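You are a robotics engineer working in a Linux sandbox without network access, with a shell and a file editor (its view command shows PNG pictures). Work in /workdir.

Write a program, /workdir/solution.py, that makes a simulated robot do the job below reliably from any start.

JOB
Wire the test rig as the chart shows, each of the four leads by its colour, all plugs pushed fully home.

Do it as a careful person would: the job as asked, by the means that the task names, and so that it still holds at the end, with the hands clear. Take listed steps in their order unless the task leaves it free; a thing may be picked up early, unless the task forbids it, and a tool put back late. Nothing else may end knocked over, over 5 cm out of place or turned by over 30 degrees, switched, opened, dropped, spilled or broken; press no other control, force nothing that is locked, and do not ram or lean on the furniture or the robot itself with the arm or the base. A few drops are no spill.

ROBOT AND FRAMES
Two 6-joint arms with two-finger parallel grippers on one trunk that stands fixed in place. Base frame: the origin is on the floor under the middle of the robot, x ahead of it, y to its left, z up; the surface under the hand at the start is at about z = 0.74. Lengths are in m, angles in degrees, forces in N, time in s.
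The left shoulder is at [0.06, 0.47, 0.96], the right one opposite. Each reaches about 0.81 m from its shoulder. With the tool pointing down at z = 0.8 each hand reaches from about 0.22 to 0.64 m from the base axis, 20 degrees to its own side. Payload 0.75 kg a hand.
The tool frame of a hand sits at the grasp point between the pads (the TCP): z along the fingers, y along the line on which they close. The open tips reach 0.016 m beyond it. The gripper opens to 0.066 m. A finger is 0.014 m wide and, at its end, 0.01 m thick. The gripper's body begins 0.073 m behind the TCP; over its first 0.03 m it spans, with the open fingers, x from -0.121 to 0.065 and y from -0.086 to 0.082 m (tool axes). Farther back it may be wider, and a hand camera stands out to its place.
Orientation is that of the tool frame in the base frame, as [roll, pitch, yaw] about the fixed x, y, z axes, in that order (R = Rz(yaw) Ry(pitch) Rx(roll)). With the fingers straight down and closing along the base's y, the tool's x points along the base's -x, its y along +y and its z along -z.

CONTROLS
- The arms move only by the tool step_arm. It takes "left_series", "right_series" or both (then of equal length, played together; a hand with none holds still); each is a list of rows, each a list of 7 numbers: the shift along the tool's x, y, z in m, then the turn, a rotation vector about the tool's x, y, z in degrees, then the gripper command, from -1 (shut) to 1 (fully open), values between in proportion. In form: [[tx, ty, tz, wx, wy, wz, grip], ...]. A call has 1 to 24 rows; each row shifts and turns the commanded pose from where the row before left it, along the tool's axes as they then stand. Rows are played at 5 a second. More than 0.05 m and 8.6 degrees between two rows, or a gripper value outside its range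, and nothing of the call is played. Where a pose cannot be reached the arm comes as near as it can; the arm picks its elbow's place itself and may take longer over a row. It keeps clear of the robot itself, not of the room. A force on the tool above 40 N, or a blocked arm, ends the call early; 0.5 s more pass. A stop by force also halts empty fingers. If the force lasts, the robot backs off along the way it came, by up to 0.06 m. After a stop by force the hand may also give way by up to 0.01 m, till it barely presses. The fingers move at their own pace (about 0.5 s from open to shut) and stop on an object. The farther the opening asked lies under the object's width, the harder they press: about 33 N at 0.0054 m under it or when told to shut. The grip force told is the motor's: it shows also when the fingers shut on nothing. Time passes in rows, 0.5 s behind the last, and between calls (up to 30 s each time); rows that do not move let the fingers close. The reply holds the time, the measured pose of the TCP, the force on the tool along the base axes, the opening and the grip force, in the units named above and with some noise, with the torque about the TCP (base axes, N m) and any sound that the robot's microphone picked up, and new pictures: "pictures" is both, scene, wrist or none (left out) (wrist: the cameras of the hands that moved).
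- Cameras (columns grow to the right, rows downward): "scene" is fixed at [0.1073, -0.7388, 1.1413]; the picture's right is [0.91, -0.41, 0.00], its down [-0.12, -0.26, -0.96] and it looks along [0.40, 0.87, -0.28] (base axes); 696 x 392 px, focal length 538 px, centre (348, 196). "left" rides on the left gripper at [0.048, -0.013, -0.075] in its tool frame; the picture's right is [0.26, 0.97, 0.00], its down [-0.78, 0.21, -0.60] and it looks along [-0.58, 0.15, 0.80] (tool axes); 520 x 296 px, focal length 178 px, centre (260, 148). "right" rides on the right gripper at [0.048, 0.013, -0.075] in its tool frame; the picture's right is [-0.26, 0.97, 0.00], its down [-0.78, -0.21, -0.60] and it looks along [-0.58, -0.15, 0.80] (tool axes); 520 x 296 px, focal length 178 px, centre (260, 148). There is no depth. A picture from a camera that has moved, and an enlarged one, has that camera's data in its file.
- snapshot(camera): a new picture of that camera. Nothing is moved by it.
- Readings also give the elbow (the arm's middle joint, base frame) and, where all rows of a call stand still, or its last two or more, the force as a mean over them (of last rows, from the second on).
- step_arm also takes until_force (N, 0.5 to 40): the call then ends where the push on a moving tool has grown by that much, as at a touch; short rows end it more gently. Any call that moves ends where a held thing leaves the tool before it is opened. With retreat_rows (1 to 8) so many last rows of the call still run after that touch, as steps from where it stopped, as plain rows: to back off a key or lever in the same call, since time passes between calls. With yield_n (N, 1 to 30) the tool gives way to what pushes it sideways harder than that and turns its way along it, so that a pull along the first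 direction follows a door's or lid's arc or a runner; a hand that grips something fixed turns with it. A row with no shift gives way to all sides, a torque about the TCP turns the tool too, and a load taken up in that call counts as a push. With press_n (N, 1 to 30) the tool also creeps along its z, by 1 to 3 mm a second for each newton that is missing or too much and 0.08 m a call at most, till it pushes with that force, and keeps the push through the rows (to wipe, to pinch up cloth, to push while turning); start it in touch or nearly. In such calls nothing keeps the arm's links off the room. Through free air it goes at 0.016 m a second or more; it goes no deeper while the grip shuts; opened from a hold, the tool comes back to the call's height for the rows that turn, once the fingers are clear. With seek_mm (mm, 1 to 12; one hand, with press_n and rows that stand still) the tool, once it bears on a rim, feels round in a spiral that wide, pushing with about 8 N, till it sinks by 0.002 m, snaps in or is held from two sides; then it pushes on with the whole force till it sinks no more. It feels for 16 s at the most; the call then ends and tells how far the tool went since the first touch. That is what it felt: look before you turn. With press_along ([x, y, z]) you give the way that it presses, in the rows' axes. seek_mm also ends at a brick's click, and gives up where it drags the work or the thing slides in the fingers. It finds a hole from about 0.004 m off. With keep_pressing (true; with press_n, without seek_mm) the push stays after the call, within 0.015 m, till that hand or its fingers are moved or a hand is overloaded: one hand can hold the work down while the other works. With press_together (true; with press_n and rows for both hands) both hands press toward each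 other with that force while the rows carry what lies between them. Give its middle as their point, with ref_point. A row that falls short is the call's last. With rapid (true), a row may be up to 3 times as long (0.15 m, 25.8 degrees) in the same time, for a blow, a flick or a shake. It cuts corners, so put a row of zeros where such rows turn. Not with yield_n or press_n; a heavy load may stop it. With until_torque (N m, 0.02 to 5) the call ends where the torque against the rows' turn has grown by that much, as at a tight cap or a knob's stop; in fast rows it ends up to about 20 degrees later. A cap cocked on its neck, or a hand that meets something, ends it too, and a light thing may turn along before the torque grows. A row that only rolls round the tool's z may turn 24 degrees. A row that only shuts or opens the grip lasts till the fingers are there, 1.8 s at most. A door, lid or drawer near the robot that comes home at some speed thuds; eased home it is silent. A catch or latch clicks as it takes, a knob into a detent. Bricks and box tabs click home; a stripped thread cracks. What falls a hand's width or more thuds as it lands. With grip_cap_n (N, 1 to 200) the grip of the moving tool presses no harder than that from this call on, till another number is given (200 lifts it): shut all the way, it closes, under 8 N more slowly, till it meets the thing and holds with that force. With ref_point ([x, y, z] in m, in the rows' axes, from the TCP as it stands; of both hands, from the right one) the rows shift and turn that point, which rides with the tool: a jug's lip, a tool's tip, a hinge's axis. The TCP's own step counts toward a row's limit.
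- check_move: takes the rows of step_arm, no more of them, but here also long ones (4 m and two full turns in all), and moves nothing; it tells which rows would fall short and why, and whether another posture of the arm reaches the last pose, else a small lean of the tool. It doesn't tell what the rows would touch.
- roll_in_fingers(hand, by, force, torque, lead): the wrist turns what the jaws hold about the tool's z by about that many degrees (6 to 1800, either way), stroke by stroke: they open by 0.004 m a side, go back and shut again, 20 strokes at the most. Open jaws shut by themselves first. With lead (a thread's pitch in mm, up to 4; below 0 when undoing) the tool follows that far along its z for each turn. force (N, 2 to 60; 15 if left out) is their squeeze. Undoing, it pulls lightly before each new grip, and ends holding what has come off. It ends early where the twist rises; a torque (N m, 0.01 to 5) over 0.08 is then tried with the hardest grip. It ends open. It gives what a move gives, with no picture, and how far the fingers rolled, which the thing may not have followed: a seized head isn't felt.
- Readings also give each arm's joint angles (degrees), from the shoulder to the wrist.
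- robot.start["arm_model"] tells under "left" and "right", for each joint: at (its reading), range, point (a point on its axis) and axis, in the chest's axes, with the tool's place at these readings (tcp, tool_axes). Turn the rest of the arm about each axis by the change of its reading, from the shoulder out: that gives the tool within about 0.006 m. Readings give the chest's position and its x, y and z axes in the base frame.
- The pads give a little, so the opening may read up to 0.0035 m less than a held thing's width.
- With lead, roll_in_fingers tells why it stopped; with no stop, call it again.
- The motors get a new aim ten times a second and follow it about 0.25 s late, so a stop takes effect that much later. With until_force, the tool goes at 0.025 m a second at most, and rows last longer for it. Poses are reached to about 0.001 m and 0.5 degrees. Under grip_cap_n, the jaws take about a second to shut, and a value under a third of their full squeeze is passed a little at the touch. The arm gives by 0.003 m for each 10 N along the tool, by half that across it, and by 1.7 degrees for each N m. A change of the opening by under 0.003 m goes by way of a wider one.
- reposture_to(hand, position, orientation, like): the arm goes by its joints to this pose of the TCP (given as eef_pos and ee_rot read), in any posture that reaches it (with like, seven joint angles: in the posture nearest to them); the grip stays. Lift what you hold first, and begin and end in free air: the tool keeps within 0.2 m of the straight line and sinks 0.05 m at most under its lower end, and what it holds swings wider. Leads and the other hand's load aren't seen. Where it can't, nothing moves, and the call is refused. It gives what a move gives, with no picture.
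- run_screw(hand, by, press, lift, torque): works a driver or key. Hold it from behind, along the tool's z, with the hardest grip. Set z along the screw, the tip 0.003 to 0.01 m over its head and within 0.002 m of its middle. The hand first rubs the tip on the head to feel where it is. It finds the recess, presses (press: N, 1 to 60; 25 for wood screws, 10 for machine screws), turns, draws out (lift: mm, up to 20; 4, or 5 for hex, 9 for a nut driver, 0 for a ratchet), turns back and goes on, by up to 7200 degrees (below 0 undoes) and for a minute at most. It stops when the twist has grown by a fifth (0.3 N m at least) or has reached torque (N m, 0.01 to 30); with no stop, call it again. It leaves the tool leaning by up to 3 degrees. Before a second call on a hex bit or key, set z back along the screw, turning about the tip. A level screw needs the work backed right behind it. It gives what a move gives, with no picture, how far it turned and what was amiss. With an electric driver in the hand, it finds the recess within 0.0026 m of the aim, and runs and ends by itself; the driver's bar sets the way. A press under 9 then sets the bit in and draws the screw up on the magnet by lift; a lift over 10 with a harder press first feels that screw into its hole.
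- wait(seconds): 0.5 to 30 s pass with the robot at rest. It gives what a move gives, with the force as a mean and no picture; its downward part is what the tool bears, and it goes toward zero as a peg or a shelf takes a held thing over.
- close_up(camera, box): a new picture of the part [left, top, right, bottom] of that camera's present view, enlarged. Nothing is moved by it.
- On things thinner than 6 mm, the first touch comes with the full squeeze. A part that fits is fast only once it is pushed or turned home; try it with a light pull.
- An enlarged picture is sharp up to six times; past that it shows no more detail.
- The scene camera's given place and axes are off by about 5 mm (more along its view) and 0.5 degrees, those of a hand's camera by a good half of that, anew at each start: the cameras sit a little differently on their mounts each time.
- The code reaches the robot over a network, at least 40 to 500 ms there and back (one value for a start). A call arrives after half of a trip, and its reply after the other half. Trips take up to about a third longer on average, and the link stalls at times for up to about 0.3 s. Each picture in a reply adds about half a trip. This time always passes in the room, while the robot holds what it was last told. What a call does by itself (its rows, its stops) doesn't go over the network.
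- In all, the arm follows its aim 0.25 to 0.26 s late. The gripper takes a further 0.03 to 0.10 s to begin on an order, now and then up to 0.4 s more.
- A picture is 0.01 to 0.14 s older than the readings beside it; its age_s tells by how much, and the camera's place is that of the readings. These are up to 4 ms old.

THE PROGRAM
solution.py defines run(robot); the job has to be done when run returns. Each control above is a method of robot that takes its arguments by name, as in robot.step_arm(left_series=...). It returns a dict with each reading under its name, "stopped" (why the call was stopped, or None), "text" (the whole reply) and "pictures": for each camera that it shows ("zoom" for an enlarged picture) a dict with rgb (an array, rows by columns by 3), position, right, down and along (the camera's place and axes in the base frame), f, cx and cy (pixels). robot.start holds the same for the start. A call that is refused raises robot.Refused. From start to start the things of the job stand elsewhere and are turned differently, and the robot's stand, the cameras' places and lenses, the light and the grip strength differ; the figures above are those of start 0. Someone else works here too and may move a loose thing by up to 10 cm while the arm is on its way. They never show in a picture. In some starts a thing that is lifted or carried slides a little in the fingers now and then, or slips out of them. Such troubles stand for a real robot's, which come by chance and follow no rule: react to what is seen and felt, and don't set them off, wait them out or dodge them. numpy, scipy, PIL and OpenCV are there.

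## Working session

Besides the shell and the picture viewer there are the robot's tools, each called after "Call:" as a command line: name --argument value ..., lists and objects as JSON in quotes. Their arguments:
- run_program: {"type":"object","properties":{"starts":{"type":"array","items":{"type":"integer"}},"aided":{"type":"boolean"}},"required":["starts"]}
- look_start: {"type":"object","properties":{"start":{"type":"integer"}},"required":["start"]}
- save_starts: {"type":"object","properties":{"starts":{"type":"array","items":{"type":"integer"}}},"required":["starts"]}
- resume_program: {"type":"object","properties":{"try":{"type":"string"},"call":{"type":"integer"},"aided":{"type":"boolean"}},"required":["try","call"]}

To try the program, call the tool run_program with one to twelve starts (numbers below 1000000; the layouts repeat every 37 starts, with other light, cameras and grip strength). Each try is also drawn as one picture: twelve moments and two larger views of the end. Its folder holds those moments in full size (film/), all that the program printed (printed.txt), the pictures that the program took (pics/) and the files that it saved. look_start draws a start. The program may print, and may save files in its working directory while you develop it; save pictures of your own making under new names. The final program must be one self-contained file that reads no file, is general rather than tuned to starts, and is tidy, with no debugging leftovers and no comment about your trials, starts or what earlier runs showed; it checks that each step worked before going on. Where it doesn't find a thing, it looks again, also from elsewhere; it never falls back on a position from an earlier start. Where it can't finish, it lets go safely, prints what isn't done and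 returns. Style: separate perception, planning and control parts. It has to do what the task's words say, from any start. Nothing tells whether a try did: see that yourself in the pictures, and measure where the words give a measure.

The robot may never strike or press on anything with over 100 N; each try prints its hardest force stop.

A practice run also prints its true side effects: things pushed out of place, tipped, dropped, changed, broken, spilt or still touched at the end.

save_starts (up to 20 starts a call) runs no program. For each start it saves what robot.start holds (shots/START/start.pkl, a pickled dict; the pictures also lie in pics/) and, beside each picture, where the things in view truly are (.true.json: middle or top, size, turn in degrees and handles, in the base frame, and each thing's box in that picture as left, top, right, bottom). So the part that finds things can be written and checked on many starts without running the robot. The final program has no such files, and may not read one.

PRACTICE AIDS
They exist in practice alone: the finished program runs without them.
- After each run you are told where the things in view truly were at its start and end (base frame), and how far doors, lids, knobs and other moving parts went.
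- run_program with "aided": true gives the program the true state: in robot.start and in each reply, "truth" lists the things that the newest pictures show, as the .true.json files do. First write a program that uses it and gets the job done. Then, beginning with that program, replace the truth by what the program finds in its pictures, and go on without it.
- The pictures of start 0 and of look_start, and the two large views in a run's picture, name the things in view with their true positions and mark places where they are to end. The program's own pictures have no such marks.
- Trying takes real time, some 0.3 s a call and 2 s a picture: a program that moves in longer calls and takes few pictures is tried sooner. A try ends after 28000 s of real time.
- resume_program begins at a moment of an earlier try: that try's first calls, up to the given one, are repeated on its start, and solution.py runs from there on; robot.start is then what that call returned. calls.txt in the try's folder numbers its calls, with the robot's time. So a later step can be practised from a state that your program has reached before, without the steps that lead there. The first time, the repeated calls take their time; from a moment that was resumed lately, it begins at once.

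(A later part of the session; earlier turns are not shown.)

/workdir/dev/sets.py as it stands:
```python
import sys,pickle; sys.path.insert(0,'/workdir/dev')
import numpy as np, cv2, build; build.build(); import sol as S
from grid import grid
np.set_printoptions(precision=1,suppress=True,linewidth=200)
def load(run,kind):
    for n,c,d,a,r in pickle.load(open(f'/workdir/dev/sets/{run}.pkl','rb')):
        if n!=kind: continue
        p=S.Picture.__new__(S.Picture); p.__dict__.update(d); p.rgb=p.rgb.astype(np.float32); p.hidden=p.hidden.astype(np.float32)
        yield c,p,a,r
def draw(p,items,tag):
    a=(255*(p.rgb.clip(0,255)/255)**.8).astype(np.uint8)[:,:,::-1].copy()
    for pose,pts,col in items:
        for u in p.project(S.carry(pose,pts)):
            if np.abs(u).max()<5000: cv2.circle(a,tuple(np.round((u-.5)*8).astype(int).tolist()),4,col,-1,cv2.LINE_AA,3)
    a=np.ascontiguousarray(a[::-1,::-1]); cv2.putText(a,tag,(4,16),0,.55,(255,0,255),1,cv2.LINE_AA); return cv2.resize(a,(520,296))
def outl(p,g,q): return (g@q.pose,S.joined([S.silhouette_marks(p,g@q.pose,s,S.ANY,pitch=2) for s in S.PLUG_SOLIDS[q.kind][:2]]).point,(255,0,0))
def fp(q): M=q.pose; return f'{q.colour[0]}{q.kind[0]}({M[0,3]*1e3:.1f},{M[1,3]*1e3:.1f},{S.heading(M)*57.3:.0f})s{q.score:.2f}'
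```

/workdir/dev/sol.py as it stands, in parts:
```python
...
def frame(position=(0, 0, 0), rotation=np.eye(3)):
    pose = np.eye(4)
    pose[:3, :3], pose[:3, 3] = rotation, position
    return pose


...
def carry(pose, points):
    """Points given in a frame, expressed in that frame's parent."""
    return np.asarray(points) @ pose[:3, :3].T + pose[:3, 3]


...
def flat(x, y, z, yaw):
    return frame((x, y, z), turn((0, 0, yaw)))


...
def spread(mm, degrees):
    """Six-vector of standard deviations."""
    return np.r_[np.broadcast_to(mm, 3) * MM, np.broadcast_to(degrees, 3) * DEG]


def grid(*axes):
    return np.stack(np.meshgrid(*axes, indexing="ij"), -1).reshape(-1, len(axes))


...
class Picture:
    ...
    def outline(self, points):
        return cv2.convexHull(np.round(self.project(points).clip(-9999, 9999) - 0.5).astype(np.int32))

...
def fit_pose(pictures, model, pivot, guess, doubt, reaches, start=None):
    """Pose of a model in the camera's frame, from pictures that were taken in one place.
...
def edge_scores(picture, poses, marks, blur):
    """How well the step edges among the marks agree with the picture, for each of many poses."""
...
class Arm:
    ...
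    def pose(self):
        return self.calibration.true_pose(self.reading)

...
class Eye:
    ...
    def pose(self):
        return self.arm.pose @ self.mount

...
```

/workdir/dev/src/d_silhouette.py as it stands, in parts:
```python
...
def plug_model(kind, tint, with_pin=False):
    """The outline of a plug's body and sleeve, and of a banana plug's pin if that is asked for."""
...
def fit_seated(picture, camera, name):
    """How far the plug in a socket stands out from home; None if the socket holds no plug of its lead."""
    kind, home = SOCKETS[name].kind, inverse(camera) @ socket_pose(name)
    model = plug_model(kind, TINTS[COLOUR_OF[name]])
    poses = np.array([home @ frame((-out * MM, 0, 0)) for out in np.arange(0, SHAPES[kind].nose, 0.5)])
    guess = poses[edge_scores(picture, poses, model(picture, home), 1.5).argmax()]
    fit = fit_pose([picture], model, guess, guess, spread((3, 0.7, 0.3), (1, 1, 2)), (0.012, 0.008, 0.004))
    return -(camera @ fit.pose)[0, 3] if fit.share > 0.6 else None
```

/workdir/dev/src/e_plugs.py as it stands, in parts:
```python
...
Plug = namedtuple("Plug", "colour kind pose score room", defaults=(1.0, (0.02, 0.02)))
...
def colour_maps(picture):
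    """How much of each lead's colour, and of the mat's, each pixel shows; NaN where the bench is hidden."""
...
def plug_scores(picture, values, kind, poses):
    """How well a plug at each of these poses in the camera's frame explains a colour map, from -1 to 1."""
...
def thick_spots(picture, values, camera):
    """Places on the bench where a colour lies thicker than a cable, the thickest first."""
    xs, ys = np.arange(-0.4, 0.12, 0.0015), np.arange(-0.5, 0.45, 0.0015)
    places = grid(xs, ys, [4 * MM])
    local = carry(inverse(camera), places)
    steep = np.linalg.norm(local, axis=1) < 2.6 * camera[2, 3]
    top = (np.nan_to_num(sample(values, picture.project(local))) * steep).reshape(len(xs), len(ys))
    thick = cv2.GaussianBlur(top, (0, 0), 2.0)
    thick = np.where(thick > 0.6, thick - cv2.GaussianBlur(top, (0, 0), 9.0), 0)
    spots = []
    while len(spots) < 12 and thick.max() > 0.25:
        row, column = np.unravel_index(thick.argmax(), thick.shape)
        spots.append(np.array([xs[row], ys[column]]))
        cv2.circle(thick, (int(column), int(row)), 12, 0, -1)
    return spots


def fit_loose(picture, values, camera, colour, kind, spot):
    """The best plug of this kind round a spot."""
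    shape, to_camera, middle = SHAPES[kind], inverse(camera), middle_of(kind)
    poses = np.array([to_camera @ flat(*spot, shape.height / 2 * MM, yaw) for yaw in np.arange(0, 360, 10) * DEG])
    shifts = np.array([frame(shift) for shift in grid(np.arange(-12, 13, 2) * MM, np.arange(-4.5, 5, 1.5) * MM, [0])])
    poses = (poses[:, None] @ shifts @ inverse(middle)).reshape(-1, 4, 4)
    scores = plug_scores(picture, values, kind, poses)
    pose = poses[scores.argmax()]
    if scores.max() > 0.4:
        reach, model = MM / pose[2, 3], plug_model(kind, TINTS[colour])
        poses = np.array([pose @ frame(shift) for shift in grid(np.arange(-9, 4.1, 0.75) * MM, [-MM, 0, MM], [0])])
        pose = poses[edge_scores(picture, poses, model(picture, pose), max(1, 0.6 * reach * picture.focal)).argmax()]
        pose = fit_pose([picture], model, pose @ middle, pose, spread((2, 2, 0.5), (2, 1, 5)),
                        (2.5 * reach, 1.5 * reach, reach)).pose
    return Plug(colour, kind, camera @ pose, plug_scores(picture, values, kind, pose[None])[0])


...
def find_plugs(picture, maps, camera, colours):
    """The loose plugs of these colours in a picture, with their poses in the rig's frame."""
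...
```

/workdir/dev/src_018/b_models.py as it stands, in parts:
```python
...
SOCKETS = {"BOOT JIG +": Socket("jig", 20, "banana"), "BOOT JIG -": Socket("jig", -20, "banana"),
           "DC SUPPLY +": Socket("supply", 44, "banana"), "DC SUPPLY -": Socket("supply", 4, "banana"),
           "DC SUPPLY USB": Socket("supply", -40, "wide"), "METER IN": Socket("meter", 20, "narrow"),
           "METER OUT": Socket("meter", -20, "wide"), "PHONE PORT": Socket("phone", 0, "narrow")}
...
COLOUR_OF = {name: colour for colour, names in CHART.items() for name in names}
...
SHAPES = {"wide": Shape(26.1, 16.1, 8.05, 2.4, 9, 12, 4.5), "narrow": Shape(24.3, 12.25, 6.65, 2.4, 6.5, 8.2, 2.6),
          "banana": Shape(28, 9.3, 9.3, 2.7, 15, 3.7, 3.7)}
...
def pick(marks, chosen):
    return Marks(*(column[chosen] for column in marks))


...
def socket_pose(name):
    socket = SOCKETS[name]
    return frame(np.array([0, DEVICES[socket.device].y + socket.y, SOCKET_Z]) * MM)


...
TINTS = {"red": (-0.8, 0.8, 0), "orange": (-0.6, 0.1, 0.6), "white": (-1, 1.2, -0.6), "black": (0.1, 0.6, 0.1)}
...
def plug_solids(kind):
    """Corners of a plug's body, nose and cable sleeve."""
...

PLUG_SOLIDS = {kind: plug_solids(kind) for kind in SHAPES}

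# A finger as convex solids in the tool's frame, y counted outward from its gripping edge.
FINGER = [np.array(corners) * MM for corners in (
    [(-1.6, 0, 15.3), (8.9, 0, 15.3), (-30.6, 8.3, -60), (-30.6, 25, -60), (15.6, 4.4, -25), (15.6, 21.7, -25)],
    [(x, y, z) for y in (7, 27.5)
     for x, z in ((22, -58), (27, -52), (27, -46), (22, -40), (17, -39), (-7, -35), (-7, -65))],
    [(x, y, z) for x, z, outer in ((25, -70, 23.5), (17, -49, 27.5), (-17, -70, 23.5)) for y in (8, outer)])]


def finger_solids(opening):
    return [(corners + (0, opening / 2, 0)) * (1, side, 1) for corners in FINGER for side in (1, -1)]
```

View /workdir/view/g.png

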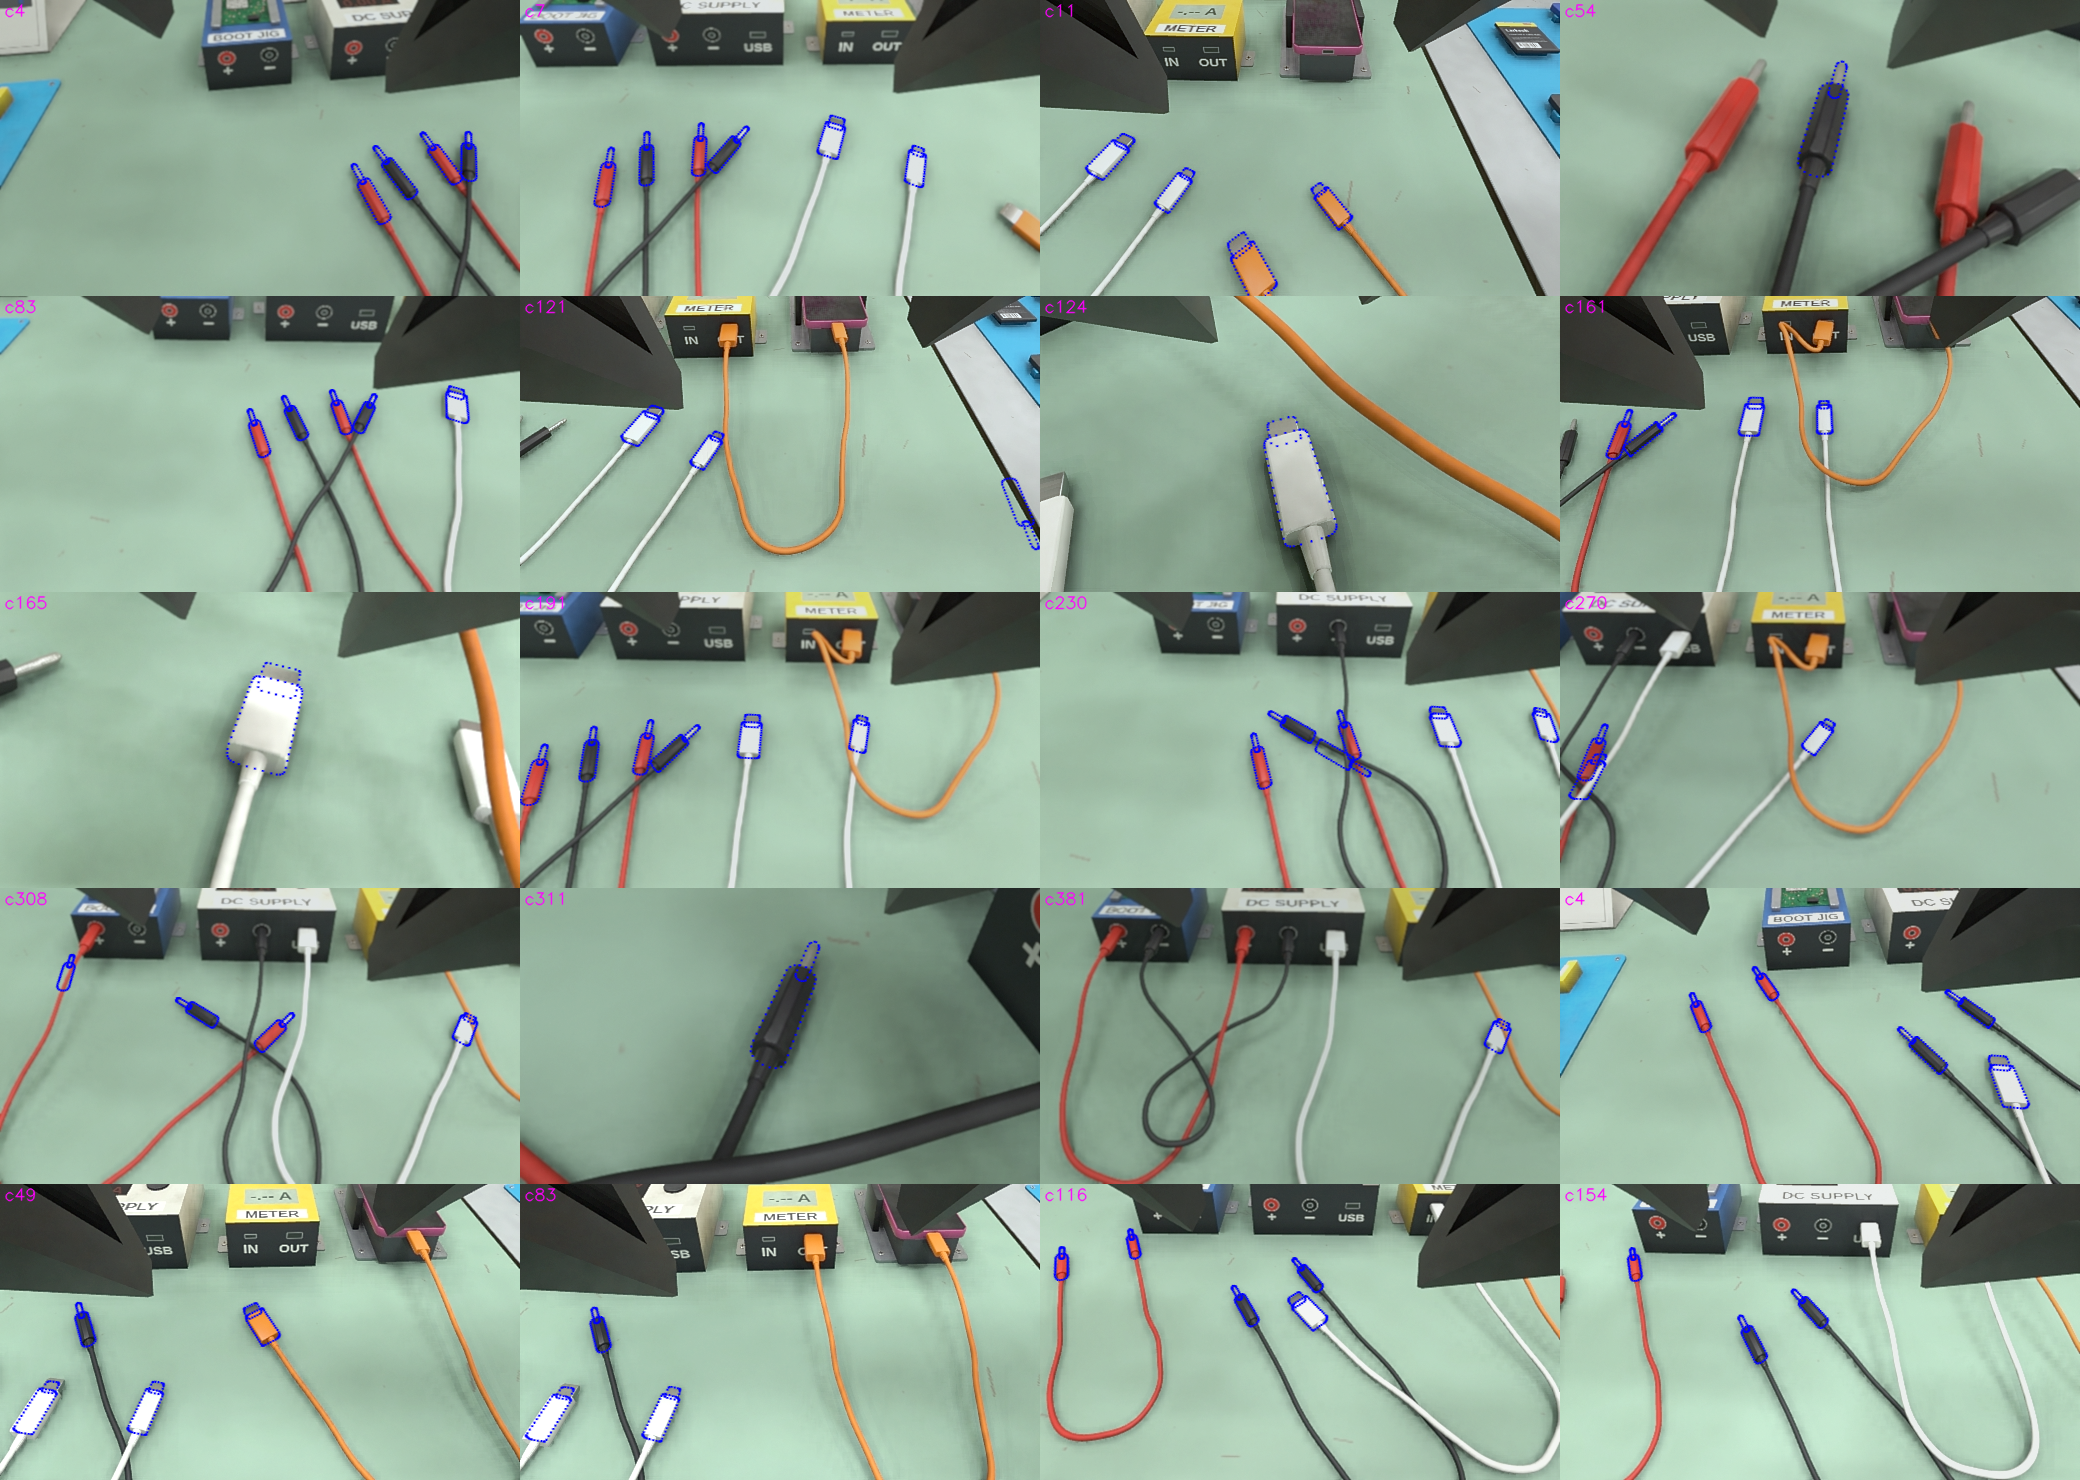

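```bash
cd /workdir/dev; python - <<'E'
def sub(p,*pairs):
    p='src/'+p; s=open(p).read()
    for a,b in pairs:
        assert s.count(a)==1,(p,a,s.count(a)); s=s.replace(a,b)
    open(p,'w').write(s)

sub('b_models.py',
('''PLUG_SOLIDS = {kind: plug_solids(kind) for kind in SHAPES}
''','''PLUG_SOLIDS = {kind: plug_solids(kind) for kind in SHAPES}


def seated_solid(name):
    return carry(socket_pose(name), np.concatenate(PLUG_SOLIDS[SOCKETS[name].kind]))

'''),
('''def finger_solids(opening):
    return [(corners + (0, opening / 2, 0)) * (1, side, 1) for corners in FINGER for side in (1, -1)]''',
'''FINGERTIP = grid([-7, 7], [0, 10], [-10, 16]) * MM


def finger_solids(opening, parts=FINGER):
    return [(corners + (0, opening / 2, 0)) * (1, side, 1) for corners in parts for side in (1, -1)]'''),
('''(-17, -70, 23.5)) for y in (8, outer)])]


''','''(-17, -70, 23.5)) for y in (8, outer)])]
'''))

sub('d_silhouette.py',
('''    model = plug_model(kind, TINTS[COLOUR_OF[name]])
    poses = np.array([home @ frame((-out * MM, 0, 0)) for out in np.arange(0, SHAPES[kind].nose, 0.5)])
    guess = poses[edge_scores(picture, poses, model(picture, home), 1.5).argmax()]
    fit = fit_pose([picture], model, guess, guess, spread((3, 0.7, 0.3), (1, 1, 2)), (0.012, 0.008, 0.004))
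''','''    outline = plug_model(kind, TINTS[COLOUR_OF[name]])

    def against_mat(picture, pose):
        marks = outline(picture, pose)
        rays = carry(camera @ pose, marks.point) - camera[:3, 3]
        return pick(marks, camera[0, 3] - rays[:, 0] / rays[:, 2] * camera[2, 3] < -1.5 * MM)

    model = against_mat if COLOUR_OF[name] == "black" else outline
    if len(model(picture, home).point) < 10:
        return None
    poses = np.array([home @ flat(-out * MM, 0, 0, yaw * DEG)
                      for out, yaw in grid(np.arange(0, SHAPES[kind].nose, 0.5), np.arange(-8, 9, 2))])
    guess = poses[edge_scores(picture, poses, model(picture, home), 1.5).argmax()]
    fit = fit_pose([picture], model, guess, guess, spread((3, 0.7, 0.3), (1, 1, 2)), (0.012, 0.008, 0.004))
'''))

sub('e_plugs.py',
('''    pose = poses[scores.argmax()]
    if scores.max() > 0.4:
''','''    pose, share = poses[scores.argmax()], 0
    if scores.max() > 0.4:
'''),
('''        pose = fit_pose([picture], model, pose @ middle, pose, spread((2, 2, 0.5), (2, 1, 5)),
                        (2.5 * reach, 1.5 * reach, reach)).pose
    return Plug(colour, kind, camera @ pose, plug_scores(picture, values, kind, pose[None])[0])''',
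'''        pose, share, _, _ = fit_pose([picture], model, pose @ middle, pose, spread((2, 2, 0.5), (2, 1, 5)),
                                     (2.5 * reach, 1.5 * reach, reach))
    return Plug(colour, kind, camera @ pose, 0.7 * plug_scores(picture, values, kind, pose[None])[0] + 0.3 * share)'''),
("np.arange(-0.4, 0.12, 0.0015)","np.arange(-0.4, 0.07, 0.0015)"))
E
cat > t10.py <<'E'
from sets import *
for run in sys.argv[1:]:
  for c,p,(C,cols),r in load(run,'find_plugs'):
    if c>320: break
    print(c,*[fp(q) for q in S.find_plugs(p,S.colour_maps(p),C,cols)])
E
python t10.py 018_start2 018_start0 | sed -E 's/\.[0-9],/,/g'
```

```text
4 rb(-109,63,13)s0.98 rb(-86,-0,10)s0.90 bb(-95,40,18)s0.99 bb(-86,-29,-29)s0.91
7 rb(-111,69,13)s1.00 rb(-89,3,7)s0.90 bb(-97,45,16)s1.00 bb(-90,-24,-34)s0.95 ww(-77,-106,-21)s0.98 wn(-102,-167,-24)s0.97 ow(-149,-218,36)s0.60
11 wn(-103,-163,-24)s0.98 ww(-78,-104,-21)s0.96 on(-112,-265,37)s0.99 ow(-151,-214,37)s0.82
14 on(-112,-264,37)s1.00 ow(-151,-212,37)s0.77
50 bb(-91,-23,-34)s0.69 wn(-104,-163,-24)s0.96 ww(-79,-104,-21)s0.83 ow(-151,-207,52)s1.00
54 bb(-95,45,16)s1.00
67 rb(-114,73,17)s0.98 rb(-90,2,7)s0.92 bb(-97,44,18)s1.00 bb(-91,-26,-33)s0.97 ww(-77,-109,-22)s0.99
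70 rb(-111,73,17)s1.00
83 rb(-113,74,17)s0.99 rb(-88,1,7)s0.91 bb(-96,43,18)s1.00 bb(-90,-26,-32)s0.98 ww(-76,-109,-22)s0.97
87 ow(-150,-206,53)s1.00
121 bb(-90,-22,-22)s0.61 wn(-103,-163,-24)s0.93 ww(-78,-104,-21)s0.85
124 wn(-103,-164,-25)s0.94
161 rb(-88,4,8)s0.88 bb(-90,-25,-37)s0.90 bb(-95,45,18)s0.70 ww(-72,-101,-2)s0.99 wn(-73,-162,-0)s0.98
165 ww(-72,-102,-3)s0.94
191 rb(-113,76,17)s0.93 rb(-90,4,7)s0.88 bb(-97,45,18)s0.99 bb(-91,-25,-36)s0.96 ww(-76,-77,-1)s0.98 wn(-72,-167,-18)s0.78
194 bb(-95,44,18)s0.92 bb(-89,-27,-31)s0.77
230 rb(-113,74,17)s0.99 rb(-89,4,10)s0.72 bb(-85,54,57)s0.95 bb(-122,2,-122)s0.62 wn(-71,-170,-20)s0.89 ww(-76,-79,-1)s0.87
233 ww(-76,-77,-1)s0.99
270 rb(-87,6,9)s0.76 wn(-68,-171,-35)s0.97
273 rb(-112,74,17)s1.00
308 rb(-79,-13,-42)s0.88 bb(-63,66,57)s0.99 wn(-69,-173,-39)s0.85
311 bb(-63,67,55)s1.00
4 rb(-45,248,28)s0.96 rb(-14,192,29)s0.95 bb(-90,64,33)s1.00 bb(-53,10,35)s0.86 ww(-115,5,-7)s0.88
7 rb(-13,193,29)s0.61 bb(-91,67,32)s1.00 bb(-54,12,32)s1.00 wn(-117,-62,-11)s1.00 ww(-115,10,-8)s0.99 on(-72,-191,-0)s0.89 ow(-60,-134,-1)s0.86
11 ow(-60,-133,0)s0.99 on(-73,-190,-0)s0.97
14 on(-72,-191,-0)s1.00 ow(-61,-134,0)s1.00
49 bb(-55,12,33)s1.00 wn(-117,-61,-12)s0.99 ww(-115,10,-9)s0.92 ow(-56,-129,29)s1.00
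52 ow(-56,-128,30)s1.00
83 bb(-54,12,33)s1.00 wn(-116,-62,-13)s0.95 ww(-114,9,-9)s0.87
86 wn(-115,-62,-12)s1.00
116 rb(-44,250,29)s0.96 rb(-14,192,29)s0.93 bb(-91,66,32)s1.00 bb(-55,12,33)s0.99 ww(-94,14,39)s0.88
119 ww(-94,15,39)s0.96
154 rb(-13,192,29)s0.96 bb(-91,65,31)s1.00 bb(-61,21,39)s0.99
157 bb(-61,22,38)s1.00 bb(-91,67,31)s0.94
183 rb(-14,193,29)s0.96 bb(-71,12,16)s1.00 bb(-84,72,18)s1.00
186 bb(-82,72,18)s1.00
242 rb(-13,192,29)s0.96 bb(-66,-7,-33)s1.00
245 rb(-12,192,28)s1.00 rb(-43,249,28)s0.94
248 rb(-43,248,28)s0.99 rb(-13,191,29)s0.98 bb(-66,-9,-34)s1.00
251
285 rb(-13,193,29)s0.97
288 rb(-12,192,28)s1.00 rb(-42,249,28)s0.90
294 rb(-12,192,29)s0.99 rb(-43,248,28)s0.99
297 rb(-42,249,28)s1.00 rb(-12,192,28)s0.74
314 rb(-42,247,28)s0.99 rb(-13,191,29)s0.92
317 rb(-42,248,28)s1.00 rb(-12,192,28)s0.82
```

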